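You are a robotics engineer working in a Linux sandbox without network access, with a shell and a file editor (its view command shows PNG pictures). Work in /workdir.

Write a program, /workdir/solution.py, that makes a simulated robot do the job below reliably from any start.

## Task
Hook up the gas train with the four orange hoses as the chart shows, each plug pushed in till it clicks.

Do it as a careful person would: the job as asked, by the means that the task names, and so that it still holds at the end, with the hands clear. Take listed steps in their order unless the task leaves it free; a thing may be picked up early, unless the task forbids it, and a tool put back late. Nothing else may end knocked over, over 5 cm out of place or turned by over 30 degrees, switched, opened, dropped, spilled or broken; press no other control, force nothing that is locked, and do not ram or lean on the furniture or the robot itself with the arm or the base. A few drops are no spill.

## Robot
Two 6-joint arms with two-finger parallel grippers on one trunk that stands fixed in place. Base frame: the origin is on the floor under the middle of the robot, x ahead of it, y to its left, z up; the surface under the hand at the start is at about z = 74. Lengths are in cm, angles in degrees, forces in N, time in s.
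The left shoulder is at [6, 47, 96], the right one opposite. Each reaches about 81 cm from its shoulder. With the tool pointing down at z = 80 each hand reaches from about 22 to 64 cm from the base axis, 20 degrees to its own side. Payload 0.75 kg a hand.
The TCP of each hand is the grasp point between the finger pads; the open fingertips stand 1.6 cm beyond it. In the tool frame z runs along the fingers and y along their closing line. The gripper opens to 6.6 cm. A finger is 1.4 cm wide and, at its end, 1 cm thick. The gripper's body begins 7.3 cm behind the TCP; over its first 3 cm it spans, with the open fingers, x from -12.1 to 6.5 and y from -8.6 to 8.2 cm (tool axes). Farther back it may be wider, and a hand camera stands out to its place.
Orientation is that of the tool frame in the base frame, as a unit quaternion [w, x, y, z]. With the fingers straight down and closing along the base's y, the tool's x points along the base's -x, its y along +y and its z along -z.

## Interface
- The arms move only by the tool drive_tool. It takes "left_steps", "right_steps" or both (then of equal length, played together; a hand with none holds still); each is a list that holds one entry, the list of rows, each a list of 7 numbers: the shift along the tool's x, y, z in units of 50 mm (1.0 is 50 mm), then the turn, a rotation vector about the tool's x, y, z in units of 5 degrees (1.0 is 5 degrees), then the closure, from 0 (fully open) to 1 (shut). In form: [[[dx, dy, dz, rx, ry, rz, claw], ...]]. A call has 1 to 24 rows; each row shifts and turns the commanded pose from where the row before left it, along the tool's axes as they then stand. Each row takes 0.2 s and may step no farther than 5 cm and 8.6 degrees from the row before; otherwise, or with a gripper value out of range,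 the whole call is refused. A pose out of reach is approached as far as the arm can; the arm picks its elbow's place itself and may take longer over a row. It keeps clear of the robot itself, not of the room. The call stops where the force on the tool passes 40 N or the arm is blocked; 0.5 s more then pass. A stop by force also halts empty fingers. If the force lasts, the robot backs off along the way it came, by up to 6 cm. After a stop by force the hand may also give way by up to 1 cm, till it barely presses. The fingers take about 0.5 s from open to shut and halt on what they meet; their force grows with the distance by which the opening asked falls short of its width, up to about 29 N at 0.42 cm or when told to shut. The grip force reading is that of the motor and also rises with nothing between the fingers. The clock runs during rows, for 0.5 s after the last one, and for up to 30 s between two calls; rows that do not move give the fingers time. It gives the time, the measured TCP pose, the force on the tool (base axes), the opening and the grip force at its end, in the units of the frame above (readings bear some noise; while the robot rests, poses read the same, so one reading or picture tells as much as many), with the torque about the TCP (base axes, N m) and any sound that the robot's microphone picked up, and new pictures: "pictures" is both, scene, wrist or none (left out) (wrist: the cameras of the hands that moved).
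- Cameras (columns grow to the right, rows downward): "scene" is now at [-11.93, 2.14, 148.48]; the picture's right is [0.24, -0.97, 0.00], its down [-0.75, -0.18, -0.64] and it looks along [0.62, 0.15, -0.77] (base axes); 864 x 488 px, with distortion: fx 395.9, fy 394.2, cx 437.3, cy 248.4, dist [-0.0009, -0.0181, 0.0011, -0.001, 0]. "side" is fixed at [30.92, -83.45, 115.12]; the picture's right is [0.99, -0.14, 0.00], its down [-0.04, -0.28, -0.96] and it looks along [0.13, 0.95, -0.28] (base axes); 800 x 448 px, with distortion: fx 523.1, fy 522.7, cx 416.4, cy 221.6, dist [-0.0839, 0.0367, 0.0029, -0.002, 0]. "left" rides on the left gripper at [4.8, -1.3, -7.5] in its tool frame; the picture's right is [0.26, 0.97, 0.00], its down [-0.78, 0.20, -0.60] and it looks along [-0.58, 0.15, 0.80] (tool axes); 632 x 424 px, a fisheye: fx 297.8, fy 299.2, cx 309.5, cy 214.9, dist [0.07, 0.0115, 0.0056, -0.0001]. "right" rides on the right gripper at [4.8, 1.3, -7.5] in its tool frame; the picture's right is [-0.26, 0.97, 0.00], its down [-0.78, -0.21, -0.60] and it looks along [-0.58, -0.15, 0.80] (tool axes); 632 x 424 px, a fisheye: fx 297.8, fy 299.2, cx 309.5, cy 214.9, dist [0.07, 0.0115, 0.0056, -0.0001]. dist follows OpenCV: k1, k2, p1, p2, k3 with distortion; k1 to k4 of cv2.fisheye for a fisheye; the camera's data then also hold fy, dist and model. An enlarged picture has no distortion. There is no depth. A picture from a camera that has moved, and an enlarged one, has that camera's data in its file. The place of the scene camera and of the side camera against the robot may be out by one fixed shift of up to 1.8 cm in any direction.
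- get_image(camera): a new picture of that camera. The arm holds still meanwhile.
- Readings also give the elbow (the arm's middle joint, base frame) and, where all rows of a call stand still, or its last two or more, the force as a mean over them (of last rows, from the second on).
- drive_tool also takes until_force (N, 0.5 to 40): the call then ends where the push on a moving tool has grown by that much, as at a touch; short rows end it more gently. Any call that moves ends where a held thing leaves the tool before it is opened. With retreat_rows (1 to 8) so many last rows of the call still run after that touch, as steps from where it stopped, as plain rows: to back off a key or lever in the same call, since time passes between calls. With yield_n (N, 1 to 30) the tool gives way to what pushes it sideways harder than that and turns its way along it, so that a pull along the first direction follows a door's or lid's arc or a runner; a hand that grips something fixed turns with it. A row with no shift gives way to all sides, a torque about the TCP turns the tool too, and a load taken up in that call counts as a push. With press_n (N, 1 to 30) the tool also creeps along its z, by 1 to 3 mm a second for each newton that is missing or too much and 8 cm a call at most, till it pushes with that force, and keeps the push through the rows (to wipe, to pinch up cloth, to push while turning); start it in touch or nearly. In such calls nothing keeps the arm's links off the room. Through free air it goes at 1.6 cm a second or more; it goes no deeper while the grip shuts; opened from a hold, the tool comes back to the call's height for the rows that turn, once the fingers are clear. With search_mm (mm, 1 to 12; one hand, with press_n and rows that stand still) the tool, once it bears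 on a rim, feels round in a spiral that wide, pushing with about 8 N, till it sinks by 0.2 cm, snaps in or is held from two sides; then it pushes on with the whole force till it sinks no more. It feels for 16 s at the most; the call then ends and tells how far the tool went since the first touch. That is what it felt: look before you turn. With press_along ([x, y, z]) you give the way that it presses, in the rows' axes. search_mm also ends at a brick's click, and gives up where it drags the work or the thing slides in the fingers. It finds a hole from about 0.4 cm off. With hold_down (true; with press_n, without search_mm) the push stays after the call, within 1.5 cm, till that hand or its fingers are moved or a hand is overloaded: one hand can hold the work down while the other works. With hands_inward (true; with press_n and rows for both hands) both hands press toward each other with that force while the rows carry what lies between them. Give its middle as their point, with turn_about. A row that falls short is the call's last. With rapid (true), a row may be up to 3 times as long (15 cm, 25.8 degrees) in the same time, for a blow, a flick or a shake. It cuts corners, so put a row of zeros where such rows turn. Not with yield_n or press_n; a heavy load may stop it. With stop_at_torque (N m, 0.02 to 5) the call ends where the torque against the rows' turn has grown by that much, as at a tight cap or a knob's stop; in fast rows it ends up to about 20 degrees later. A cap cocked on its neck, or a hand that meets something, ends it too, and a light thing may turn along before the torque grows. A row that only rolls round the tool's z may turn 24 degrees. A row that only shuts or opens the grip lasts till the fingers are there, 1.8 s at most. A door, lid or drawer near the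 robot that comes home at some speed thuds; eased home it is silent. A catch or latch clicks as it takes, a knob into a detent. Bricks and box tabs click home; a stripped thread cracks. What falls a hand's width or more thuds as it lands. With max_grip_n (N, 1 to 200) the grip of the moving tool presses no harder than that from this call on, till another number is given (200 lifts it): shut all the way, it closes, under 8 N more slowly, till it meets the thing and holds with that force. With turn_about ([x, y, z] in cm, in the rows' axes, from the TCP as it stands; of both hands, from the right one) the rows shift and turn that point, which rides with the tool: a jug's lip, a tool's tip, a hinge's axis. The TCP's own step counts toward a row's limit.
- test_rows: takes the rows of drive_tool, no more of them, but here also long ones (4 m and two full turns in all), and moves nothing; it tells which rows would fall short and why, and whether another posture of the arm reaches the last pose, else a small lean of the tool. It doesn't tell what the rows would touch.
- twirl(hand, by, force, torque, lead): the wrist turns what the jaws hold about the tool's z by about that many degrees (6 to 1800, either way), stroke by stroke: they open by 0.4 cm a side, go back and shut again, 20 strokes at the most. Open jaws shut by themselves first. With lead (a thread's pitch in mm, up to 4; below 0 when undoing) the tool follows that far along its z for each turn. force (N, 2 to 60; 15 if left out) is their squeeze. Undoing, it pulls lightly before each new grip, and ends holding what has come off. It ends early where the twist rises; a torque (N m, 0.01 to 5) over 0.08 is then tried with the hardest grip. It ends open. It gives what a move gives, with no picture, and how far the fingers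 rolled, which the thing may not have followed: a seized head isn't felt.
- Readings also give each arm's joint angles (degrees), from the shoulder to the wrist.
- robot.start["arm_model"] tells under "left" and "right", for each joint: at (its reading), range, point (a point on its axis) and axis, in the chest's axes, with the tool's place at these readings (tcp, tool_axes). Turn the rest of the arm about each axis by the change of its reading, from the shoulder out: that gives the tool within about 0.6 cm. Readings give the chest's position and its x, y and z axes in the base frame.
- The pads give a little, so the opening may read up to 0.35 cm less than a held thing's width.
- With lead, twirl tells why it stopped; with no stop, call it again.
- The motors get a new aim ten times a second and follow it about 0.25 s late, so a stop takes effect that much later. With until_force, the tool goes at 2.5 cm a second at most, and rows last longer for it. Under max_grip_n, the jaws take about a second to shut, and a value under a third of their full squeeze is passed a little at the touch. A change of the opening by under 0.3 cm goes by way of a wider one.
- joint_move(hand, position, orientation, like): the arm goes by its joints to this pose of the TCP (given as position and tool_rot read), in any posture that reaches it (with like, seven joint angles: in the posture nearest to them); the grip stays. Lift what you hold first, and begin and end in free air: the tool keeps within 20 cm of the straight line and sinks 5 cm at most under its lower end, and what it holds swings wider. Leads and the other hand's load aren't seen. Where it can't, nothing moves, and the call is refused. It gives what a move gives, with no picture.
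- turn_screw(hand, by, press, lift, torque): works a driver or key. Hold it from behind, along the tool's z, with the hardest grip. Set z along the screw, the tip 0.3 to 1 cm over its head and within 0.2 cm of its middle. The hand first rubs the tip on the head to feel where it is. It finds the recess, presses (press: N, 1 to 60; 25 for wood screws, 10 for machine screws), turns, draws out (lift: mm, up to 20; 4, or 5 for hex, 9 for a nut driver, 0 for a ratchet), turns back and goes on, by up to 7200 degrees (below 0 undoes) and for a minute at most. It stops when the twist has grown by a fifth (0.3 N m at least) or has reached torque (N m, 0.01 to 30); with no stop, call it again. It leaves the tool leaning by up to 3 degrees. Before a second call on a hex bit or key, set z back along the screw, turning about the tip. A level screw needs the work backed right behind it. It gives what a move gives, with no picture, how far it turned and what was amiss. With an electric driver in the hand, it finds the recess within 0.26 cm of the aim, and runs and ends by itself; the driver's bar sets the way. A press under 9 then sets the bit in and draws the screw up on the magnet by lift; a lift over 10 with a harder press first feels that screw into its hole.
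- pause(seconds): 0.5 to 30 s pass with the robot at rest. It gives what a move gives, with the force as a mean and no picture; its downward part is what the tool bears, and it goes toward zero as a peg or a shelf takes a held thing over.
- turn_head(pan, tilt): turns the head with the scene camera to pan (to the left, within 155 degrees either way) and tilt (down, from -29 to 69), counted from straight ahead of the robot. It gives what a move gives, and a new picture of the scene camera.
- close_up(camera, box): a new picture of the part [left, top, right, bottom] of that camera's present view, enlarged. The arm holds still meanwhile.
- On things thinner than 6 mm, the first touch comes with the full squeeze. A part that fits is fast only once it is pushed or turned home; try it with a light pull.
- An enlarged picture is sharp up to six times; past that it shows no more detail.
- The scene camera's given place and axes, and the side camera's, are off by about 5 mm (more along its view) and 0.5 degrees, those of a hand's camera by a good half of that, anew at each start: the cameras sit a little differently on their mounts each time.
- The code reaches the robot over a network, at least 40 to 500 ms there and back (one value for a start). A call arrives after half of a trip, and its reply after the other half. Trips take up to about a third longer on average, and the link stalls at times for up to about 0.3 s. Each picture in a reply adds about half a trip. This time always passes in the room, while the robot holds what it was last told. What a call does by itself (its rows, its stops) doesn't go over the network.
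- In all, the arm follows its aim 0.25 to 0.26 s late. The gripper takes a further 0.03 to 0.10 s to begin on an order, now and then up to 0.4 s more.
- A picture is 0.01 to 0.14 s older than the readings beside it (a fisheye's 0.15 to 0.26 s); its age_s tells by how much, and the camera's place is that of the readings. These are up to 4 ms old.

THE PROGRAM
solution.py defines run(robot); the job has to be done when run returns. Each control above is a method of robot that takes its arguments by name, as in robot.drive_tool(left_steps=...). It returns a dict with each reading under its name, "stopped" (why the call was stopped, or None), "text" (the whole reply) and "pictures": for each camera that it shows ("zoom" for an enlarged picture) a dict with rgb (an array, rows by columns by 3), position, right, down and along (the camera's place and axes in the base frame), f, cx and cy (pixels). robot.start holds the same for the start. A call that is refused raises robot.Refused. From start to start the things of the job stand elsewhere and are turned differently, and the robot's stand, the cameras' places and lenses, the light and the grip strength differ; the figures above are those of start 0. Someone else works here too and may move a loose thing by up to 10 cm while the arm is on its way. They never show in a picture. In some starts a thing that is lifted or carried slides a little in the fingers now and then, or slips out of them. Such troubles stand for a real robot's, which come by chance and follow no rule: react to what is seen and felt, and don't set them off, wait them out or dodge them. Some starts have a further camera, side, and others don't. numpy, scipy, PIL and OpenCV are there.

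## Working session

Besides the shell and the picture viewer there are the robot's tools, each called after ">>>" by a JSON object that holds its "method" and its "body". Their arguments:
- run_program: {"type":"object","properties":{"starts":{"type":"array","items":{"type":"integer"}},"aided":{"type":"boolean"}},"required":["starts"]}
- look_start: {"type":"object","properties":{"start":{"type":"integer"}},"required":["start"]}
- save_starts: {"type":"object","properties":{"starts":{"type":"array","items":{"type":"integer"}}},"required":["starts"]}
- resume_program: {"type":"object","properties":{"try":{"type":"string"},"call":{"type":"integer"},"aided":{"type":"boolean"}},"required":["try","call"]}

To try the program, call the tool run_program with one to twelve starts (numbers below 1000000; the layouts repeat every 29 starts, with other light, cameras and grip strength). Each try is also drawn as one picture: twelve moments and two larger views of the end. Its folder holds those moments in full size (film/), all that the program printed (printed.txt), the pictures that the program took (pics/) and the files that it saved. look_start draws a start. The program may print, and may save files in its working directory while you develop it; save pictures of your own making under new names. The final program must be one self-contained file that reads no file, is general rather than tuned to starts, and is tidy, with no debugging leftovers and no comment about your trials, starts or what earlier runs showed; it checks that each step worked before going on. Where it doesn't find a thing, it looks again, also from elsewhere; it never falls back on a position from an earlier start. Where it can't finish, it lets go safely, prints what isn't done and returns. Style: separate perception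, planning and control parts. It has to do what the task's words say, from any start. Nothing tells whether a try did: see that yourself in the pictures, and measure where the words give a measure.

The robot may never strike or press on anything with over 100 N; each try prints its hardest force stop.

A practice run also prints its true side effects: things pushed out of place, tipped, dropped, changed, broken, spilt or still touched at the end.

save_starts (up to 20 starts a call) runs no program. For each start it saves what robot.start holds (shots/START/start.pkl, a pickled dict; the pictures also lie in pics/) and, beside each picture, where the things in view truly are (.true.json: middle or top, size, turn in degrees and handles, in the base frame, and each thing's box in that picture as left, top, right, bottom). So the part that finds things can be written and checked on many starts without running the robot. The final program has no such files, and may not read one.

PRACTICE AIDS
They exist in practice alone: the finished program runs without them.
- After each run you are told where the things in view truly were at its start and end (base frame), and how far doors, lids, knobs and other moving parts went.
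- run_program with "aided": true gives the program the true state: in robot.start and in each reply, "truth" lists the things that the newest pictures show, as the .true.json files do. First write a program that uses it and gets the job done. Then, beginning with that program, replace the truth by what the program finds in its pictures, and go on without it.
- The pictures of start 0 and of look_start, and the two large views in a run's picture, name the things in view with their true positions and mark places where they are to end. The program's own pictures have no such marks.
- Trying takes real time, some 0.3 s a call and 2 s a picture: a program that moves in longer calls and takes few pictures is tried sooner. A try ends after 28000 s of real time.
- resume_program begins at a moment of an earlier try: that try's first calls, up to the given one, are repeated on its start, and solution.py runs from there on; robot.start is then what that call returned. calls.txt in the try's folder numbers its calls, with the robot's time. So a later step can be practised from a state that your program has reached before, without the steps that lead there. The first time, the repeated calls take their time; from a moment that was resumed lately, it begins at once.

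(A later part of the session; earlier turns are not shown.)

```bash
cd /workdir && cat src/10_rack.py src/20_bench.py; cat devlog.py; cat mk.sh show.sh; ls *.py
```

```text
# ----------------------------------------------------------------------------
# Perception: the rack
# ----------------------------------------------------------------------------
def colour_masks(rgb):
    r, g, b = np.moveaxis(np.asarray(rgb, np.float32), -1, 0)
    return {"red": r > 0.72 * (g + b), "blue": b > 0.7 * (r + g),
            "white": np.min(rgb, -1) > 0.68 * np.max(rgb, -1)}


def colour_name(rgb):
    return next((name for name, shows in colour_masks(rgb).items() if shows), None)


def find_holes(view):
    """The places and colours of open ports: dark holes in coloured tops."""
    step = 0.08
    xs, ys = np.arange(36, 64, step), np.arange(-46, 46, step)
    grid = np.stack(np.meshgrid(xs, ys, [PORT_Z], indexing="ij"), -1)[:, :, 0]
    top = blurred(sample(view.rgb, view.project(grid)), 0.1 / step)
    value = top.max(-1)
    shifts = [np.round(0.75 / step * heading_vector(a)[:2]).astype(int) for a in range(0, 360, 30)]
    ring = np.array([np.roll(value, shift, (0, 1)) for shift in shifts])
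    depth = blurred((np.sort(ring, 0)[1] - value) / (ring.mean(0) + 20), 0.08 / step)
    peaks = (depth == ndimage.maximum_filter(depth, int(1.5 / step))) & (depth > 0.2)
    holes = []
    for i, j in np.argwhere(peaks & view.shows(grid, 8)):
        around = np.array([top[(i + a) % len(xs), (j + b) % len(ys)] for a, b in shifts])
        names = [colour_name(rgb) for rgb in around]
        colour = colour_name(np.median(around, 0))
        if colour and names.count(colour) >= 9:
            holes.append((grid[i, j], colour))
    return holes


def open_ports(view, ports):
    """The ports whose holes show."""
    return {k for place, colour in find_holes(view) for k, port in enumerate(ports)
            if colour == PORTS[k][1] and np.linalg.norm(place - port) < 0.5}


def find_ports(view):
    """The eight ports, left to right: the rack's row, laid through the holes that show."""
    holes = find_holes(view)
    places = np.array([hole[0] for hole in holes]).reshape(-1, 3)
    fits = np.array([[hole[1] == colour for hole in holes] for _, colour in PORTS])
    options = np.argwhere(fits)
    best = []
    for (i, a), (j, b) in itertools.combinations(options, 2):
        span = PORT_OFFSETS[j] - PORT_OFFSETS[i]
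        if span < 20:
            continue
        along = (places[b] - places[a]) / span
        if abs(np.linalg.norm(along) - 1) > 0.06 or along[1] > -0.8:
            continue
        row = places[a] + np.outer(PORT_OFFSETS - PORT_OFFSETS[i], along)
        misses = np.linalg.norm(row[:, None] - places, axis=-1) + 9.0 * ~fits
        matched = [(k, misses[k].argmin()) for k in range(len(PORTS)) if misses[k].min() < 0.4]
        best = max(best, matched, key=len)
    if len(best) < 6:
        return None
    ports, seen = np.array(best).T
    along, first = np.polyfit(PORT_OFFSETS[ports], places[seen], 1)
    return first + np.outer(PORT_OFFSETS, along)


def true_to_scale(view, ports):
    """The row's known length tells how high the camera truly is: its shift, and the ports from there."""
    stretch = np.linalg.norm(ports[-1] - ports[0]) / PORT_OFFSETS[-1]
    rays = (ports - view.pose.point) / stretch
    shift = (PORT_Z - rays[0, 2] - view.pose.point[2]) * UP
    return shift, view.pose.point + shift + rays


# ----------------------------------------------------------------------------
# Perception: hoses that lie on the bench
# ----------------------------------------------------------------------------
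TRACE_STEP = 0.5


def orangeness(rgb):
    """1 on a hose, 0 elsewhere. In a glaring picture the red is greater than it reads."""
    r, g, b = np.moveaxis(np.asarray(rgb, np.float32) + 4.0, -1, 0)
    r = r + 4.0 * np.maximum(r - 240.0, 0.0)
    return (np.clip(((r - b) / r - 0.42) / 0.2, 0, 1) * np.clip((0.72 - g / r) / 0.1, 0, 1)
            * np.clip(((g - b) / r - 0.05) / 0.08, 0, 1))


def greenness(rgb):
    """The bench's colour, alike in light and shade. Glare is taken for the bench."""
    r, g, b = np.moveaxis(np.log(np.asarray(rgb, np.float32) + 4.0), -1, 0)
    return np.where(rgb[..., 1] > 245, 0.12, g - (r + b) / 2)


class Hose:
    """A hose on the bench: its centre line from its first plug on, the plugs that show, and
    how strongly the picture says that something lies across it."""

    def __init__(self, line, plugs, covered):
        self.line, self.plugs, self.covered = line, plugs, covered

    def from_each_end(self):
        both = [self, Hose(self.line[::-1], self.plugs[::-1], self.covered)]
        return both[:len(self.plugs)]


class BenchMap:
    """A part of the bench as seen from straight above."""

    STEP = 0.0625

    def __init__(self, view, low, high, level=BENCH_Z + 0.75, hidden=None):
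        self.origin = np.array([*low[:2], level])
        xs, ys = (np.arange(a, b, self.STEP) for a, b in zip(low[:2], high[:2]))
        pixels = view.project(np.stack(np.meshgrid(xs, ys, [level], indexing="ij"), -1)[:, :, 0])
        self.seen = np.all((pixels > 0) & (pixels < view.size - 1), -1)
        if hidden is not None:
            self.seen &= sample(hidden, pixels) == 0
        self.rgb = blurred(sample(view.rgb, pixels), 0.05 / self.STEP)
        self.orange = (orangeness(self.rgb) * self.seen).astype(np.float32)
        near = (blurred(self.orange, 1.5 / self.STEP) > 0.02) & self.seen
        if not near.any():
            near = ~near
        value, green = self.rgb.mean(-1), greenness(self.rgb)
        darker = np.clip((0.9 - value / (np.percentile(value[near], 70) + 1)) / 0.15, 0, 1)
        greyer = np.clip((np.percentile(green[near], 70) - green - 0.03) / 0.05, 0, 1)
        self.dark = (darker * greyer * (1 - self.orange) * self.seen).astype(np.float32)
        self.glow = np.maximum(self.rgb[..., 0] - self.rgb[..., 2], 0) * self.orange
        ridge = blurred(self.glow, 0.12 / self.STEP)
        full = np.percentile(np.append(ridge[self.orange > 0.9], 1.0), 85)
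        self.ridge = np.minimum(ridge / full, 1.0).astype(np.float32)

    def at(self, image, points):
        return sample(image, (np.asarray(points)[..., 1::-1] - self.origin[1::-1]) / self.STEP)

    def spots(self, mask, every):
        return np.argwhere(mask[::every, ::every]) * every * self.STEP + self.origin[:2]

    def plug_score(self, middles, headings):
        nose = np.stack([np.cos(headings), np.sin(headings)], -1)[:, None]
        side = nose[..., ::-1] * [-1, 1]

        def mean(image, alongs, sides):
            a, s = np.array(list(itertools.product(alongs, sides))).T
            return self.at(image, middles[:, None] + a[:, None] * nose + s[:, None] * side).mean(-1)

        lengthwise = np.linspace(-1.1, 1.1, 7)
        body = mean(self.dark, lengthwise, np.linspace(-0.62, 0.62, 5))
        flanks = [mean(self.dark, lengthwise, (s, 1.15 * s)) for s in (-1.15, 1.15)]
        ends = mean(self.dark, (-1.55, 1.55), (-0.65, 0.0, 0.65))
        hose = mean(self.orange, (-2.3, -2.7, -3.1), (-0.35, 0.0, 0.35))
        ferrule = mean(self.orange, (-1.4, -1.7), (-0.2, 0.0, 0.2))
        return body * (1 - 0.25 * sum(flanks) - 0.5 * ends) * np.minimum(hose / 0.55, 1) - 0.4 * ferrule

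    def find_plugs(self):
        solid = blurred(self.dark, 0.45 / self.STEP) > 0.6
        beside = ndimage.maximum_filter(self.orange, int(5.5 / self.STEP)) > 0.8
        spots = self.spots(solid & beside, 3)
        if not len(spots):
            return []
        headings = np.radians(np.arange(0, 360, 10))
        scores = np.array([self.plug_score(spots, np.full(len(spots), h)) for h in headings])
        score, heading = scores.max(0), headings[scores.argmax(0)]
        fine = np.array(list(itertools.product(np.linspace(-0.2, 0.2, 7), np.linspace(-0.2, 0.2, 7),
                                               np.radians(np.arange(-9, 10, 3)))))
        plugs = []
        while score.max() > 0.45:
            k = score.argmax()
            tries = np.append(spots[k], heading[k]) + fine
            weights = np.exp(60 * self.plug_score(tries[:, :2], tries[:, 2]).astype(float))
            x, y, h = weights @ tries / weights.sum()
            plugs.append(Pose([x, y, self.origin[2]], frame_along(heading_vector(np.degrees(h)), UP)))
            score[np.linalg.norm(spots - spots[k], axis=1) < 1.45] = 0
        return plugs

    def trace(self, plug, others):
        """Follow the hose from a plug; gives its centre line and the plug at its far end."""
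        step, turns = TRACE_STEP, np.radians([-14, -8, -3, 0, 3, 8, 14])
        start = plug.along(FERRULE_END)[:2]
        paths = (start + np.outer(np.linspace(-0.4, 0.4, 5), plug.axes[:2, 1]))[:, None]
        headings, costs = np.full(5, np.radians(heading_of(-plug.axis))), np.zeros(5)
        best = (np.inf, None, None)
        for count in range(1, int((HOSE_LENGTH + 1.5) / step) + 1):
            parent = np.repeat(np.arange(len(paths)), len(turns))
            bend = np.tile(turns, len(paths))
            headings = headings[parent] + bend
            forward = np.stack([np.cos(headings), np.sin(headings)], -1)
            ends = paths[parent, -1] + step * forward
            costs = costs[parent] + 1 - self.at(self.ridge, ends) + 12 * bend ** 2
            order = np.argsort(costs)
            cells = np.round(np.c_[ends / 0.1, headings / 0.1][order]) @ [4e6, 1e3, 1]
            keep = order[np.sort(np.unique(cells, return_index=True)[1])[:700]]
            paths = np.concatenate([paths[parent[keep]], ends[keep, None]], 1)
            headings, costs, forward = headings[keep], costs[keep], forward[keep]
            short = HOSE_LENGTH - count * step
            if abs(short) < step / 2 and costs[0] + 14 < best[0]:
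                best = (costs[0] + 14, paths[0], None)
            for other in others if abs(short) <= 1.5 else ():
                miss = np.linalg.norm(paths[:, -1] - other.along(FERRULE_END)[:2], axis=1)
                total = costs + 4 * miss ** 2 + 20 * (1 - forward @ other.axis[:2]) + short ** 2
                if total.min() < best[0]:
                    best = (total.min(), paths[total.argmin()], other)
        return best

    def covering(self, line):
        """The deepest dark stroke across the middle of a hose."""
        dense = ndimage.zoom(line, (6, 1), order=1)[8:-8]
        side = unit(np.gradient(dense, axis=0))[:, ::-1] * [-1, 1]
        glow = np.max([self.at(self.glow, dense + s * side) for s in (-0.08, 0.0, 0.08)], 0)
        glow = ndimage.gaussian_filter1d(glow, 0.8)
        return float(np.max(1 - glow / (ndimage.percentile_filter(glow, 70, 90) + 1e-3)))

    def find_hoses(self):
        plugs = self.find_plugs()
        traces = [(*self.trace(p, [q for q in plugs if q is not p]), p) for p in plugs]
        hoses, used = [], set()
        for _, line, far, near in sorted(traces, key=lambda t: t[0]):
            if id(near) in used:
                continue
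            ends = [near] if far is None or id(far) in used else [near, far]
            used.update(id(p) for p in ends)
            visible = line[:np.flatnonzero(self.at(self.orange, line) > 0.5).max(initial=6) + 1]
            level = np.full(len(visible), BENCH_Z + HOSE_R)
            hoses.append(Hose(np.c_[visible, level], ends, self.covering(visible)))
        return hoses

    def shift_from(self, hoses, reach):
        """How far hoses that another camera saw must be moved to lie as this map shows them."""
        orange = self.spots(self.orange > 0.8, 4)
        lines = np.concatenate([hose.line for hose in hoses])[:, :2]
        known = [plug for hose in hoses for plug in hose.plugs]
        best, plugs = (0.5, None), self.find_plugs()
        for here, there in itertools.product(plugs, known):
            shift = (here.point - there.point) * [1, 1, 0]
            if np.linalg.norm(shift) < reach and here.axis @ there.axis > 0.92:
                near = orange[np.linalg.norm(orange - here.point[:2], axis=1) < 12]
                misses = distances(near - shift[:2], lines)
                agreement = np.mean(np.clip(1.5 - misses, 0, 1)) - 0.01 * np.linalg.norm(shift)
                best = max(best, (agreement, shift), key=lambda option: option[0])
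        return best[1], plugs

    def snap_to_hose(self, line, reach):
        """The sideways shift that lays a short piece of centre line on the hose, if one is there."""
        side = np.cross(UP, unit(line[-1] - line[0]))
        shifts = np.arange(-reach, reach + 0.01, 0.05)
        widths = np.linspace(-HOSE_R, HOSE_R, 7)
        places = line + (shifts[:, None] + widths)[..., None, None] * side
        scores = self.at(self.orange, places).mean((1, 2))
        if scores.max() < 0.2:
            return None
        peak = shifts[np.argmax(scores - 0.1 * np.abs(shifts))]
        weights = scores ** 2 * (np.abs(shifts - peak) < 0.5)
        return side * (weights @ shifts) / weights.sum()


def find_arch(view, lines):
    """Of the lines on which a hose may hang, given by name, the one that the picture shows."""
    apart = ndimage.distance_transform_edt(orangeness(blurred(view.rgb, 1.0)) < 0.5).astype(np.float32)
    return min(lines, key=lambda name: np.minimum(
        sample(apart, view.project(lines[name])) / view.scale_at(lines[name]), 3.0).mean())




# ---- dev logging ----
import pickle as _pk, time as _tm
np.set_printoptions(precision=2,suppress=True,linewidth=220)
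_S={'n':0,'pic':0,'t':0,'truth':[],'rec':[],'last':None}
_LOG=open('log.txt','w'); _print=print
def _p(*a): _print(f"[{_S['n']:3d} {_S['t']:5.0f}s]",*a,file=_LOG,flush=True)
def print(*a): _p(*a); _print(f"[{_S['n']}]",' '.join(map(str,a))[:90])
class _Spy:
    def __init__(s,robot): s._r=robot; s.start=robot.start; s.Refused=robot.Refused
    def __getattr__(s,name):
        f=getattr(s._r,name)
        def g(**k):
            r=f(**k); _S['n']+=1; _S['t']=r.get('time',_S['t'])
            T=r.get('truth')
            if T and r.get('pictures'): _S['truth']=[t for t in (T['things'] if isinstance(T,dict) else T) if t['name']=='hose plug']
            if name in('drive_tool','joint_move','pause'):
                _S['last']=r
                x=[l for l in r['text'].split('\n') if not l.startswith(('left_','right_','time','chest','head','stops so far')) and 'joints allow' not in l]
                hs=[h for h in HANDS if h+'_steps' in k or k.get('hand')==h]
                _p('   ',' | '.join(f"{h[0]} {np.array(r[h+'_position'])} F{np.round(r[h+'_wrist_force']).astype(int)} w{r[h+'_width']} q{np.round(r[h+'_joint angles']).astype(int)[[0,1,3,4,5,6]]}" for h in hs),x or '')
            return r
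        return g
def _near(p):
    if not _S['truth']: return ''
    t=min(_S['truth'],key=lambda t:np.linalg.norm(np.array(t['centre'])-p)); return f"true {t['centre']} yaw {t['yaw']} tilt {t['tilt']}"
def _wrapfit(cls,name):
    f=getattr(cls,name); depth=_S.setdefault('d',[0])
    def g(self,guess,*a,**k):
        depth[0]+=1; t=_tm.process_time(); r=f(self,guess,*a,**k); depth[0]-=1
        if depth[0]==0:
            _p(cls.__name__,name,'None' if r is None else f"{r.point} {r.axis} s{r.score:.2f} d{r.point-guess.point}",_near(guess.point if r is None else r.point) if cls is PlugFinder else '')
            L=_S['last']
            _S['rec'].append(dict(cls=cls.__name__,fn=name,n=_S['n'],cam=self.view.pose.point,centre=self.view.centre,guess=(guess.point,guess.axes),args=a,colour=getattr(self,'colour',None),res=r and (r.point,r.axes,float(r.score)),truth=_S['truth'],
                 tools={h:(L[h+'_position'],L[h+'_tool_rot'],L[h+'_width']) for h in HANDS}))
            _pk.dump(_S['rec'],open('rec.pkl','wb'))
        return r
    setattr(cls,name,g)
for _c in (PlugFinder,PortFinder):
    for _n in ('find','refine','locate'): _wrapfit(_c,_n)
_pi=PortFinder.__init__
def _pinit(self,view,colour): _pi(self,view,colour); self.colour=colour
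PortFinder.__init__=_pinit
def _wrap(cls,name,show=None):
    f=cls.__dict__[name]; st=isinstance(f,staticmethod); f=f.__func__ if st else f
    def g(*a,**k):
        if show is None: _p('==',name,[x for x in a if isinstance(x,(int,float,str))])
        r=f(*a,**k)
        if show: _p(name,show(r,*a))
        return r
    setattr(cls,name,staticmethod(g) if st else g)
for _n in list(Job.__dict__):
    if _n in ('survey_by_hand','pinch_hose','touch_bench','take_plug','catch_plug','spot_hanging_plug','hand_over','plug_in','recover','finish_link','begin_link','swing_forward','push_home','unplug','bring_within_reach'): _wrap(Job,_n)
_wrap(BenchMap,'shift_from',lambda r,*a:(r[0],[p.point[:2] for p in r[1]]))
_wrap(BenchMap,'snap_to_hose',lambda r,*a:r)
_wrap(BenchMap,'find_hoses',lambda r,*a:[([p.point[:2].round(1).tolist() for p in h.plugs],round(h.covered,2)) for h in r])
def _sight(r,job,arm,port,held,mouth,*a):
    held,mouth=held.pose,mouth.pose; P=arm.pose@held; n=P.along(NOSE_END)-mouth.point; ah=unit(across(arm.pose.axis,mouth.axis)); B=np.array([ah,np.cross(mouth.axis,ah),mouth.axis])
    return f"nose(ahead,left,up) {B@n} tilt {np.degrees(B@P.axis)[:2].round(0)} held {GRIPPED_PLUG.local(held.point)} {np.degrees(GRIPPED_PLUG.axes.T@held.axis)[:2].round(0)}"
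_wrap(Job,'sight',_sight)
_wrap(Job,'line_up',lambda r,*a:(a[-1],r))
_op=open_ports
def open_ports(*a):
    r=_op(*a); _p('OPEN',sorted(r)); return r
_fa=find_arch
def find_arch(*a):
    r=_fa(*a); _p('ARCH',r); return r
_pl=plan_link
def plan_link(*a):
    t=_tm.process_time(); p=_pl(*a)
    if p: _p('PLAN',p.link,p.hand,'heading',p.heading,'arch',p.arch,'pinch',p.pinch.spot,'long',p.pinch.long_end,'hd',round(p.pinch.heading),'tip',p.pinch.tip,'lean',p.pinch.lean,'open',round(p.pinch.opening,1),'cpu',round(_tm.process_time()-t,1))
    return p
_run=run
def run(robot):
    try: _run(_Spy(robot))
    except Exception as e:
        import traceback; _p(traceback.format_exc()); print('CRASH',repr(e))
#!/bin/sh
cd /workdir; cat src/*.py > solution.py
[ "$1" = final ] || cat devlog.py >> solution.py
[ -n "$2" ] && cat $2 >> solution.py
python3 -c "import ast;ast.parse(open('/workdir/solution.py').read())"
#!/bin/sh
for d in "$@"; do echo "--- $d"; grep "PLAN\|Setback\|Not done\|ARCH\|swing\|unplug\|bring_\|stopped\|pop\|thud\|Trace" $d/log.txt | cut -c1-140; grep line_up $d/log.txt | sed 's/.*line_up ((\(.*\)), .*/\1/' | sort | uniq -c | tr '\n' ';'; echo; done
base.py
camlib.py
dev.py
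devlog.py
ed.py
montage.py
solution.py
t_arch.py
t_bench.py
t_cal.py
t_clear.py
t_cost.py
t_depth.py
t_edge.py
t_expo.py
t_first.py
t_fit.py
t_held.py
t_hloc.py
t_hloc2.py
t_hstat.py
t_joint.py
t_joint2.py
t_plan.py
t_ploc.py
t_plug.py
t_port.py
t_pstat.py
t_replay.py
t_swing.py
t_take.py
t_tilt.py
t_tries.py
t_x.py
vr.py
x_laydown.py
x_pinch.py
x_unplug.py
```

```bash
cd /workdir && cat t_held.py t_take.py t_swing.py x_laydown.py x_unplug.py ed.py seg.sh; ls runs | tail -20
```

```text
import re,glob,numpy as np,sys,pickle
P=r'\]\s+([lr]) \[\s*([-\d.]+)\s+([-\d.]+)\s+([-\d.]+)\s*\] F\[\s*(-?\d+)\s+(-?\d+)\s+(-?\d+)\] w([\d.]+)'
rows=[]
for f in sorted(glob.glob('runs/03[1-9]*/log.txt')+glob.glob('runs/0[4-9]*/log.txt')):
    L=open(f).read().split('\n'); new=False
    m=re.search(r'Pose\(([\d.]+) \* NOSE_IN_TOOL \+ ([\d.]+) \* AHEAD',open(f[:-7]+'solution.py').read()); base=np.array([float(m[2]),0,float(m[1])])
    for i,l in enumerate(L):
        if '== spot_hanging' in l: kind='second' if any('ARCH' in x for x in L[i-3:i]) else 'first'
        if '== plug_in' in l: new=True; port=int(re.search(r'plug_in \[(\d)',l)[1])
        if '== push_home' in l:
            s=[x for x in L[max(0,i-8):i] if 'sight nose' in x]
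            if not s: continue
            h=float(re.search(r'\(([-\d.]+)\)',l)[1])
            z0=[re.search(P,x) for x in L[i-12:i]]; z0=float([p for p in z0 if p][-1][4])
            v=[np.array(x.split(),float) for x in re.findall(r'\[([^\]]*)\]',s[-1])[1:]]
            seq=[]
            for x in L[i+1:]:
                p=re.search(P,x)
                if not p: break
                seq.append(p)
                if 'snap' in x: break
            ok='snap' in x
            res='ok' if ok else 'wedge' if len(seq)>10 else 'top'
            rows.append(dict(f=f[5:-8],n=l[:5],kind=kind,first=new,port=port,hand=seq[0][1],nose=v[0],tilt=v[1],held=v[2]+base,ht=v[3],res=res,k=len(seq),F=[int(p[7]) for p in seq],depth=np.array([z0-h-float(p[4]) for p in seq]),w=float(seq[0][8]))); new=False
pickle.dump(rows,open('v/held.pkl','wb'))
np.set_printoptions(precision=2,suppress=True,linewidth=200)
new=sys.argv[1]
for kind in ('first','second'):
    R=[r for r in rows if r['kind']==kind and r['first'] and r['f']>=new]; H=np.array([r['held'] for r in R]); T=np.array([r['ht'] for r in R])
    print(kind,len(R),'held',H.mean(0),H.std(0),'tilt',T.mean(0),T.std(0),'first try ok',np.mean([r['res']=='ok' for r in R]).round(2))
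for ax,edges in ((0,(-1,0.25,0.4,0.55,0.7,0.85,1.0,2)),(2,(-1,0.3,0.45,0.6,0.75,0.9,2))):
  for lo,hi in zip(edges,edges[1:]):
    R=[r for r in rows if lo<=r['held'][ax]<hi]; O=[r for r in R if r['res']=='ok']
    if O: print('ahead' if ax==0 else 'along',lo,hi,len(R),{k:sum(r['res']==k for r in R) for k in ('ok','top','wedge')},'pushes',np.mean([r['k'] for r in O]).round(1),'F',np.percentile([max(r['F']) for r in O],[50,90,100]))
O=[r for r in rows if r['res']=='ok']
print('depth at snap',np.percentile([r['depth'][-1] for r in O],[0,5,50,95,99,100]),'before',np.percentile([r['depth'][-2] for r in O],[0,5,50,95,99,100]))
for r in rows:
    if r['res']=='wedge' or r['k']>=10: print(r['f'],r['n'],r['kind'],r['port'],r['hand'],r['res'],r['held'],r['ht'],r['tilt'],r['w'],r['depth'][2:14],r['F'][2:14])
from dev import *
def tool(r,h):
    p,q,w=r['tools'][h]; return Pose(p,Rotation.from_quat(np.roll(q,-1)).as_matrix())
S={};DD=[];cnt=[]
for d in sorted(glob.glob(sys.argv[1])):
    R=[r for r in pickle.load(open(d+'/rec.pkl','rb')) if r['cls']=='PlugFinder' and r['res']]
    seq=[]
    for r in R:
        h=min(HANDS,key=lambda h:np.linalg.norm(np.array(r['tools'][h][0])-r['res'][0]))
        P=GRIPPED_PLUG.inverse()@tool(r,h).inverse()@Pose(*r['res'][:2]); x=np.r_[P.point,np.degrees(P.axis[:2])]
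        if r["fn"]=="refine": continue
        if r["fn"]=="find":
            if r['args'][0]==3.5: seq=[]
            elif r['args'][0] in (1.5,3.0): seq.append(x)
        elif seq and r["fn"]=="locate":
            for k,s in enumerate(seq): S.setdefault(k,[]).append(s)
            DD.append(x-seq[-1]); cnt.append(len(seq))
            if len(seq)>2 or np.abs((x-seq[-1])[[0,2]]).max()>0.25: print(d[5:],r['n'],[s[:4].round(2).tolist() for s in seq],'->',x[:4])
            seq=[]
for k,v in S.items(): print(k,len(v),np.mean(v,0),np.std(v,0))
print('after-before',np.mean(DD,0),np.std(DD,0),np.bincount(cnt))
from dev import *
from functools import lru_cache
import collections
L={}
for s in range(29):
    p=load(f'shots/{s}/pics/000_scene.png')
racks=[(53.8,26),(53.8,16),(53.8,37),(46.3,15),(46.3,32),(41.8,21)]
_ph=port_headings; cache={}
def port_headings(hand,rack,port,held=GRIPPED_PLUG,spare=5.0):
    k=(hand,rack.ports[0,0],rack.ports[0,1],frozenset(rack.plugged),port,spare)
    if k not in cache: cache[k]=_ph(hand,rack,port,held,spare)
    return cache[k]
for x,y in racks[int(sys.argv[1])::2]:
    r=Rack(np.array([[x,y-o,PORT_Z] for o in PORT_OFFSETS]))
    for link in LINKS:
        for hand in HANDS:
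            first,second=link if hand=='left' else link[::-1]
            r.plugged=set(range(8))-set(link)
            if not [1 for c,h in port_headings(hand,r,first)]: continue
            r.plugged.add(first); out=[]
            for a0 in (60,85,100,120,140,160,175,190,210):
                a=wrap(-SIDE[hand]*a0); n=0
                while n<6:
                    plan=plan_second_plug(r,first,second,a)
                    if plan and abs(a)>=113-4*n: break
                    sw=plan_swing(r,first,second,a,0.0)
                    if not sw: n='X' if not plan else f'{n}t'; break
                    a=wrap(a+sw[2]-sw[1]); n+=1
                out.append(str(n))
            print(x,y,first,second,hand,' '.join(out),flush=True)

_ph=Job.push_home; _cnt=[0]
def _forced(self,arm,height):
    _cnt[0]+=1
    if _cnt[0]==1: raise Setback('forced')
    return _ph(self,arm,height)
Job.push_home=_forced

_fl=Job.finish_link; _cnt=[0]
def _forced(self,view,first,second):
    _cnt[0]+=1
    if _cnt[0]==2: self.tried[first]=['take']*7
    return _fl(self,view,first,second)
Job.finish_link=_forced
def sub(f,a,b):
    f='/workdir/'+f; s=open(f).read(); assert s.count(a)==1,(f,a,s.count(a)); open(f,'w').write(s.replace(a,b))
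def between(f,a,b,new):
    f='/workdir/'+f; s=open(f).read(); i=s.index(a); j=s.index(b,i) if b else len(s); open(f,'w').write(s[:i]+new+s[j:])
#!/bin/sh
awk -F'[][]' -v a=$2 -v b=$3 '{split($2,x," "); if (x[1]>=a && x[1]<=b) print}' runs/$1/log.txt | cut -c1-${4:-230}
036_start119
036_start121
036_start125
036_start126
036_start130
036_start131
036_start132
036_start135
040_start203
040_start205
040_start207
040_start210
040_start211
040_start215
040_start216
040_start217
040_start221
040_start243
040_start245
040_start252
```

```bash
cd /workdir && python3 t_held.py 040 | tail -60
```

```text
first 48 held [0.45 0.07 0.57] [0.22 0.12 0.17] tilt [-0.4  0. ] [3.51 0.54] first try ok 0.83
second 48 held [0.5  0.05 0.63] [0.22 0.11 0.13] tilt [-0.58  0.08] [3.01 0.86] first try ok 0.77
ahead -1 0.25 28 {'ok': 23, 'top': 5, 'wedge': 0} pushes 7.3 F [12. 13. 24.]
ahead 0.25 0.4 55 {'ok': 45, 'top': 8, 'wedge': 2} pushes 7.8 F [12.  16.6 26. ]
ahead 0.4 0.55 96 {'ok': 82, 'top': 13, 'wedge': 1} pushes 7.4 F [12. 14. 18.]
ahead 0.55 0.7 101 {'ok': 87, 'top': 14, 'wedge': 0} pushes 7.6 F [12.  14.4 19. ]
ahead 0.7 0.85 75 {'ok': 53, 'top': 22, 'wedge': 0} pushes 7.8 F [12.  14.8 21. ]
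ahead 0.85 1.0 28 {'ok': 13, 'top': 14, 'wedge': 1} pushes 7.6 F [12. 13. 15.]
ahead 1.0 2 13 {'ok': 8, 'top': 1, 'wedge': 4} pushes 8.0 F [13.5 16.3 17. ]
along -1 0.3 22 {'ok': 12, 'top': 7, 'wedge': 3} pushes 8.3 F [11.5 20.2 26. ]
along 0.3 0.45 59 {'ok': 48, 'top': 7, 'wedge': 4} pushes 7.4 F [12. 15. 17.]
along 0.45 0.6 100 {'ok': 84, 'top': 16, 'wedge': 0} pushes 7.6 F [12.  14.7 24. ]
along 0.6 0.75 137 {'ok': 102, 'top': 35, 'wedge': 0} pushes 7.5 F [12. 14. 20.]
along 0.75 0.9 57 {'ok': 52, 'top': 5, 'wedge': 0} pushes 7.8 F [12. 15. 21.]
along 0.9 2 21 {'ok': 13, 'top': 7, 'wedge': 1} pushes 7.5 F [12. 16. 17.]
depth at snap [1.06 1.17 1.3  1.45 1.52 1.66] before [0.73 0.82 0.94 1.17 1.33 1.43]
031_start10 [ 61  first 6 l ok [-0.09  0.17  0.49] [-9.  0.] [-4. -1.] 1.38 [0.7  0.73 0.76 0.85 0.89 0.95 0.99 1.02 1.19 1.3 ] [8, 8, 12, 14, 16, 19, 19, 22, 22, 24]
031_start10 [131  second 7 r ok [0.73 0.09 0.57] [ 1. -0.] [1. 0.] 1.47 [0.6  0.63 0.7  0.76 0.81 0.84 0.96 1.18] [6, 6, 10, 14, 14, 15, 15, 18]
031_start11 [141  first 1 l ok [ 0.68 -0.01  0.71] [4. 0.] [ 4. -0.] 1.38 [0.51 0.64 0.67 0.73 0.79 0.87 0.93 1.06 1.24] [7, 6, 8, 11, 12, 16, 16, 18, 17]
031_start2 [ 41  first 2 r ok [1.07 0.08 0.92] [ 9. -0.] [ 2. -0.] 1.36 [0.66 0.73 0.89 0.96 1.01 1.07 1.12 1.44] [4, 6, 9, 10, 11, 13, 17, 15]
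033_start18 [130  second 1 l wedge [1.03 0.02 0.96] [10.  1.] [ 4. -0.] 1.39 [0.55 0.63 0.76 0.79 0.81 0.85 0.89 0.94 0.98 1.01 1.05 1.12] [5, 7, 8, 12, 13, 17, 16, 19, 21, 24, 25, 25]
033_start20 [312  first 1 l ok [ 0.37 -0.08  0.77] [-0.  0.] [ 2. -0.] 1.51 [0.61 0.68 0.73 0.78 0.83 0.85 0.9  0.96 1.13 1.22] [5, 7, 7, 11, 14, 15, 18, 20, 18, 21]
033_start20 [467  second 0 l ok [ 0.65 -0.07  0.72] [-0.  0.] [3. 0.] 1.5 [0.52 0.7  0.79 0.84 0.9  0.95 1.14 1.24] [4, 7, 10, 12, 16, 17, 15, 15]
034_start21 [148  first 2 r ok [0.34 0.03 0.76] [-2.  0.] [ 1. -1.] 1.57 [0.77 0.85 0.91 0.99 1.03 1.05 1.29 1.41] [7, 9, 10, 13, 14, 17, 18, 20]
034_start22 [275  first 1 l ok [0.61 0.04 0.78] [ 4. -0.] [3. 0.] 1.49 [0.49 0.63 0.67 0.74 0.8  0.84 0.88 0.99 1.22] [5, 7, 10, 12, 13, 14, 16, 17, 19]
035_start25 [ 43  first 5 r wedge [0.44 0.21 0.4 ] [ 0. -1.] [ 2. -0.] 1.52 [0.73 0.78 0.88 1.12 1.29 1.3  1.3  1.3  1.3  1.3  1.29 1.34] [6, 8, 11, 10, 13, 15, 18, 21, 23, 26, 27, 4]
035_start25 [367  first 0 l ok [ 0.73 -0.21  0.83] [-2.  0.] [-2.  0.] 1.35 [0.43 0.55 0.6  0.7  0.75 0.79 0.86 1.23] [4, 4, 7, 9, 10, 11, 11, 12]
036_start126 [385  first 0 l wedge [1.   0.04 0.32] [5. 0.] [1. 1.] 1.36 [0.57 0.74 0.8  0.84 0.89 0.93 0.95 0.98 1.05 1.12 1.13 1.25] [3, 6, 7, 9, 13, 14, 17, 20, 21, 21, 25, 26]
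036_start126 [441  first 0 l wedge [1.11 0.02 0.06] [11. -1.] [-1.  1.] 1.36 [0.54 0.63 0.83 0.86 0.92 0.96 1.   1.03 1.04 1.07 1.17 1.21] [4, 5, 6, 8, 12, 13, 15, 18, 20, 23, 22, 24]
036_start126 [657  first 0 l wedge [1.14 0.05 0.42] [9. 0.] [3. 0.] 1.32 [0.62 0.74 0.78 0.79 0.81 0.83 0.89 0.93 0.98 1.07 1.09 1.17] [6, 8, 10, 12, 13, 15, 17, 21, 22, 24, 26, 24]
036_start126 [683  first 0 l ok [1.15 0.06 0.31] [ 8. -1.] [2. 2.] 1.33 [0.64 0.84 0.9  0.98 1.03 1.07 1.11 1.35] [5, 6, 9, 11, 14, 15, 16, 16]
036_start130 [ 74  second 0 l ok [0.63 0.08 0.33] [ 7. -0.] [ 2. -0.] 1.45 [0.53 0.71 0.76 0.83 0.88 0.95 1.02 1.27] [4, 5, 8, 9, 11, 12, 16, 16]
036_start132 [320  second 6 r ok [0.27 0.36 0.71] [ 7. -1.] [ 3. -0.] 1.55 [0.67 0.85 0.88 0.97 1.05 1.09 1.14 1.19 1.34 1.66] [4, 5, 7, 11, 13, 16, 16, 17, 19, 20]
036_start135 [ 82  second 0 l ok [0.73 0.19 0.28] [-6.  0.] [-0.  0.] 1.38 [0.51 0.64 0.71 0.79 0.84 0.88 0.92 1.12 1.22] [6, 7, 8, 12, 15, 15, 17, 18, 21]
040_start203 [272  second 0 l ok [0.68 0.21 0.57] [2. 1.] [ 2. -0.] 1.51 [0.72 0.76 0.82 0.89 0.95 1.   1.01 1.22 1.36] [4, 6, 10, 13, 14, 14, 15, 17, 17]
040_start205 [350  first 7 r wedge [0.36 0.15 0.28] [-8. -2.] [-4. -1.] 1.54 [0.64 0.72 0.77 0.88 0.92 1.11 1.11 1.12 1.11 1.12 1.13 1.14] [5, 8, 10, 11, 12, 12, 17, 18, 20, 24, 25, 29]
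040_start205 [382  first 7 r wedge [0.38 0.17 0.27] [-10.  -1.] [-1. -1.] 1.39 [0.59 0.63 0.74 0.81 0.89 1.11 1.14 1.15 1.15 1.16 1.16 1.15] [4, 6, 8, 8, 13, 11, 13, 17, 18, 22, 22, 26]
040_start205 [408  first 7 r ok [0.38 0.16 0.27] [-11.  -1.] [-2. -2.] 1.39 [0.47 0.63 0.66 0.75 0.79 0.83 0.87 0.92 1.16 1.17 1.17 1.18] [5, 5, 6, 9, 11, 14, 15, 16, 18, 20, 23, 26]
040_start211 [411  second 6 r ok [0.26 0.02 0.44] [2. 1.] [ 1. -0.] 1.56 [0.53 0.68 0.74 0.8  0.86 0.98 1.02 1.29] [3, 7, 7, 11, 13, 14, 17, 17]
040_start217 [231  first 5 r ok [0.47 0.12 0.76] [ 3. -1.] [ 3. -0.] 1.37 [0.55 0.59 0.7  0.78 0.84 0.89 0.97 1.02 1.25] [5, 4, 7, 7, 12, 11, 14, 16, 16]
040_start245 [245  second 3 l wedge [0.92 0.17 0.31] [7. 1.] [2. 1.] 1.36 [0.54 0.76 0.84 0.88 0.93 1.35 1.69 1.9  3.61] [5, 8, 8, 11, 14, 13, 14, 15, 2]
040_start252 [299  second 6 r ok [0.49 0.07 0.87] [ 1. -2.] [1. 0.] 1.57 [0.38 0.42 1.03 1.09 1.15 1.2  1.42 1.52] [9, 10, 8, 10, 12, 15, 16, 18]
```

```bash
cd /workdir && cp -r src src_040 && python3 t_take.py 'runs/040*' | tail -8 && ./seg.sh 040_start245 205 262 200 | grep -v "PortFinder" | head -90
```

```text
040_start252 240 [[-1.58, -0.18, 0.52, -4.8], [0.65, -0.24, -0.24, 12.93], [-0.55, -0.05, -0.01, -13.97], [0.3, 0.2, -0.35, -9.41]] -> [ 0.34  0.1  -0.34 -4.08]
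040_start252 356 [[-0.66, -0.36, 0.47, -10.26], [0.43, 0.01, -0.38, -7.45], [0.1, 0.1, -0.03, -1.37]] -> [ 0.12  0.13 -0.03 -2.45]
0 96 [-0.07  0.04 -0.1   3.6   0.09] [0.52 0.3  0.35 8.65 2.8 ]
1 47 [ 0.04 -0.01 -0.05  2.36 -0.88] [0.3  0.19 0.18 8.13 3.51]
2 12 [-0.11 -0.03 -0.07  1.02 -1.14] [0.28 0.16 0.14 8.01 2.1 ]
3 4 [ 0.11  0.09 -0.01 -4.3  -0.04] [0.34 0.07 0.2  4.6  2.47]
4 1 [ 0.09 -0.01 -0.05 14.01 -4.  ] [0. 0. 0. 0. 0.]
after-before [ 0.03  0.05 -0.03 -3.84  0.25] [0.17 0.22 0.08 9.32 2.43] [ 0 49 35  8  3  1]
[205   457s] PlugFinder find [35.56 14.19 81.29] [-0.34 -0.13 -0.93] s0.50 d[ 2.   -0.15 -0.65] 
[206   462s]     l [35.26 14.24 82.06] F[-2  3  2] w5.0 q[ 61  22 123 -83  28 132] 
[207   462s] PlugFinder find [35.9  14.19 81.43] [-0.38 -0.13 -0.92] s0.51 d[ 0.35 -0.    0.14] 
[208   466s]     l [35.42 14.06 82.14] F[-2  1  1] w1.57 q[ 60  22 123 -83  28 133] 
[208   466s] == plug_in [3, -10]
[209   470s]     l [45.65  6.27 95.87] F[-4  6  0] w1.57 q[ 59  24  95 -77  42 103] 
[210   472s]     l [46.57  6.4  94.89] F[-4  5  1] w1.57 q[ 58  26  95 -79  41 104] 
[211   472s] PlugFinder locate [47.35  6.08 94.48] [-0.03 -0.07 -1.  ] s0.65 d[-0.03 -0.18 -0.04] 
[211   472s] sight nose(ahead,left,up) [-3.67 -0.24  2.55] tilt [-0.  1.] held [ 0.32  0.18 -0.24] [-1.  2.]
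[212   477s]     l [49.75  6.07 94.17] F[-4  5  2] w1.57 q[ 55  30  89 -79  39 102] 
[213   477s] PlugFinder locate [50.54  5.74 93.76] [-0.03 -0.09 -1.  ] s0.62 d[ 0.01 -0.   -0.  ] 
[213   477s] sight nose(ahead,left,up) [-0.59 -0.13  1.8 ] tilt [ 1. -1.] held [ 0.33  0.18 -0.24] [-1.  3.]
[214   481s]     l [50.32  6.08 93.15] F[-5  5  1] w1.57 q[ 54  32  88 -78  38 101] 
[215   483s]     l [50.43  6.04 93.2 ] F[-4  4  2] w1.57 q[ 54  32  88 -78  38 101] 
[216   483s] PlugFinder locate [51.22  5.71 92.81] [-0.   -0.07 -1.  ] s0.61 d[ 0.01 -0.    0.02] 
[216   483s] sight nose(ahead,left,up) [ 0.05 -0.03  0.82] tilt [ 1. -1.] held [ 0.33  0.18 -0.24] [-0.  3.]
[217   488s]     l [50.57  5.96 92.86] F[-4  5  1] w1.57 q[ 54  32  88 -78  38 101] 
[218   488s] PlugFinder locate [51.4   5.7  92.36] [-0.01 -0.07 -1.  ] s0.60 d[ 0.05  0.07 -0.09] 
[218   488s] sight nose(ahead,left,up) [ 0.18 -0.11  0.48] tilt [ 2. -1.] held [ 0.34  0.17 -0.22] [0. 3.]
[218   488s] line_up ((0.22, 0.0), np.float64(0.480453870723734))
[218   488s] == push_home [np.float64(0.480453870723734)]
[219   492s]     l [50.66  5.98 92.24] F[-3  2  2] w1.37 q[ 54  33  88 -78  38 101] 
[220   494s]     l [50.67  5.96 92.21] F[-4  4  7] w1.36 q[ 54  33  88 -78  38 101] 
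[221   495s]     l [50.67  5.96 92.2 ] F[-3  2  9] w1.36 q[ 54  33  87 -78  38 101] 
[222   497s]     l [50.65  5.97 92.26] F[-1  0 -2] w1.36 q[ 54  33  87 -77  38 100] 
[223   499s]     l [50.51  5.88 93.34] F[-5  5  0] w1.36 q[ 54  32  88 -77  38 100] 
[224   499s] PlugFinder locate [51.35  5.57 93.04] [ 0.09 -0.02 -1.  ] s0.62 d[ 0.05 -0.01  0.14] 
[224   499s] sight nose(ahead,left,up) [ 0.19 -0.16  0.97] tilt [4. 0.] held [ 0.35  0.17 -0.26] [2. 2.]
[225   504s]     l [50.7   5.97 92.86] F[-6  5  1] w1.36 q[ 54  33  87 -77  38 100] 
[226   504s] PlugFinder locate [51.57  5.64 92.55] [ 0.08 -0.02 -1.  ] s0.63 d[ 0.07 -0.02  0.1 ] 
[226   504s] sight nose(ahead,left,up) [0.43 0.01 0.51] tilt [5. 1.] held [ 0.37  0.17 -0.28] [3. 2.]
[226   504s] line_up ((0.44, 0.0), np.float64(0.5094459415524599))
[226   504s] == push_home [np.float64(0.5094459415524599)]
[227   508s]     l [50.84  5.99 92.24] F[-5  5  4] w1.36 q[ 54  34  87 -78  38 100] 
[228   509s]     l [50.88  5.95 92.24] F[-4  3  8] w1.36 q[ 54  34  87 -78  38 100] 
[229   510s]     l [50.89  5.93 92.24] F[-2  0  8] w1.36 q[ 54  34  87 -78  38 100] 
[230   512s]     l [50.84  6.03 92.28] F[ 1 -2 -2] w1.36 q[ 54  34  87 -76  38  98] 
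[231   514s]     l [50.76  6.01 93.26] F[-4  5  1] w1.36 q[ 54  32  87 -76  38  98] 
[232   514s] PlugFinder locate [51.58  5.7  92.97] [ 0.12 -0.02 -0.99] s0.64 d[-0.   0.   0.1] 
[232   514s] sight nose(ahead,left,up) [0.52 0.07 0.93] tilt [7. 1.] held [ 0.37  0.17 -0.3 ] [5. 1.]
[233   518s]     l [50.56  6.1  92.58] F[-2  2 -3] w1.36 q[ 53  32  84 -62  38  85] 
[234   520s]     l [50.62  6.17 93.66] F[-5  5  0] w1.36 q[ 53  31  84 -61  38  85] 
[235   520s] PlugFinder locate [51.63  5.84 93.21] [-0.01 -0.02 -1.  ] s0.54 d[ 0.23 -0.01 -0.  ] 
[235   520s] sight nose(ahead,left,up) [0.19 0.36 0.88] tilt [1. 1.] held [ 0.42  0.16 -0.31] [5. 1.]
[236   525s]     l [50.37  5.77 93.31] F[-5  6  0] w1.36 q[ 53  32  84 -61  38  84] 
[237   525s] PlugFinder locate [51.23  5.42 92.92] [-0.01 -0.02 -1.  ] s0.55 d[ 0.03 -0.03  0.07] 
[237   525s] sight nose(ahead,left,up) [-0.01 -0.06  0.54] tilt [1. 1.] held [ 0.43  0.17 -0.33] [6. 1.]
[237   525s] line_up ((0.0, 0.0), np.float64(0.5435728220248068))
[237   525s] == push_home [np.float64(0.5435728220248068)]
[238   529s]     l [50.39  5.65 92.62] F[-4  3  0] w1.36 q[ 53  32  84 -61  37  84] 
[239   530s]     l [50.41  5.65 92.57] F[-2  2  5] w1.36 q[ 53  33  84 -61  37  84] 
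[240   531s]     l [50.42  5.64 92.57] F[-1  0  7] w1.36 q[ 53  33  84 -61  37  84] 
[241   533s]     l [50.37  5.79 92.57] F[-1  1 -3] w1.36 q[ 53  32  83 -60  38  83] 
[242   535s]     l [50.37  5.77 93.95] F[-4  4  0] w1.36 q[ 53  31  84 -60  38  84] 
[243   535s] PlugFinder locate [51.19  5.41 93.53] [ 0.01 -0.04 -1.  ] s0.59 d[-0.02 -0.03  0.01] 
[243   535s] sight nose(ahead,left,up) [ 0.04 -0.09  1.19] tilt [2. 1.] held [ 0.43  0.18 -0.33] [7. 1.]
[244   540s]     l [50.51  5.91 93.11] F[-5  6  0] w1.36 q[ 53  32  84 -60  38  83] 
[245   540s] PlugFinder locate [51.3   5.6  92.72] [ 0.   -0.02 -1.  ] s0.58 d[-0.04  0.02  0.05] 
[245   540s] sight nose(ahead,left,up) [0.16 0.13 0.38] tilt [2. 1.] held [ 0.42  0.17 -0.34] [7. 1.]
[245   540s] line_up ((0.22, 0.15), np.float64(0.37678647988435976))
[245   540s] == push_home [np.float64(0.37678647988435976)]
[246   544s]     l [50.51  5.93 92.53] F[-5  4  1] w1.36 q[ 53  33  83 -60  38  84] 
[247   546s]     l [50.51  5.84 92.33] F[-2  2  3] w1.36 q[ 53  33  83 -60  38  84] 
[248   547s]     l [50.53  5.83 92.19] F[-2  0  5] w1.36 q[ 53  33  83 -60  38  84] 
[249   548s]     l [50.48  5.83 91.97] F[ 0 -1  8] w1.36 q[ 53  33  83 -60  38  83] 
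[250   549s]     l [50.41  5.82 91.89] F[-2  1  8] w1.36 q[ 53  33  83 -60  38  83] 
[251   550s]     l [50.39  5.81 91.85] F[-1  0 11] w1.36 q[ 53  33  83 -59  38  84] 
[252   551s]     l [50.37  5.81 91.8 ] F[-1 -1 14] w1.36 q[ 53  33  83 -59  38  83] 
[253   552s]     l [50.3   5.89 91.38] F[-2  1 13] w1.37 q[ 53  34  83 -59  38  83] 
[254   553s]     l [50.22  5.88 91.04] F[-2 -2 14] w1.4 q[ 53  34  83 -59  38  84] 
[255   554s]     l [50.22  5.9  90.83] F[ 3 -6 15] w1.38 q[ 53  34  83 -59  38  84] 
[256   556s]     l [49.49  6.2  89.12] F[-2  2  2] w0.03 q[ 53  35  84 -58  38  84] ['stopped in row 2 (left hand): the held thing left the tool; the commanded pose is now the measured one']
[256   556s] Setback: stopped in row 2 (left hand): the held thing left the tool; the commanded pose is now the measured one
[256   556s] == recover [1]
[257   558s]     l [49.67  7.2  89.18] F[-14  13   9] w2.32 q[ 53  35  85 -57  40  83] 
[258   559s]     l [44.69  7.   93.2 ] F[ 4 -6 -2] w2.7 q[ 58  26  92 -57  43  84] 
[259   564s]     l [ 28.2   42.97 103.73] F[ 3 -2  1] w2.7 q[ 10 -26 119   1  86   9] 
[260   565s]     l [ 27.82  43.12 103.67] F[-2  1  0] w2.7 q[ 10 -26 119   0  87  10] 
[262   566s] OPEN [0, 2, 6, 7]
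[262   566s] == finish_link [1, 3]
[262   566s] ARCH 9
[262   566s] == swing_forward [1, 'left', -15, 55]
```

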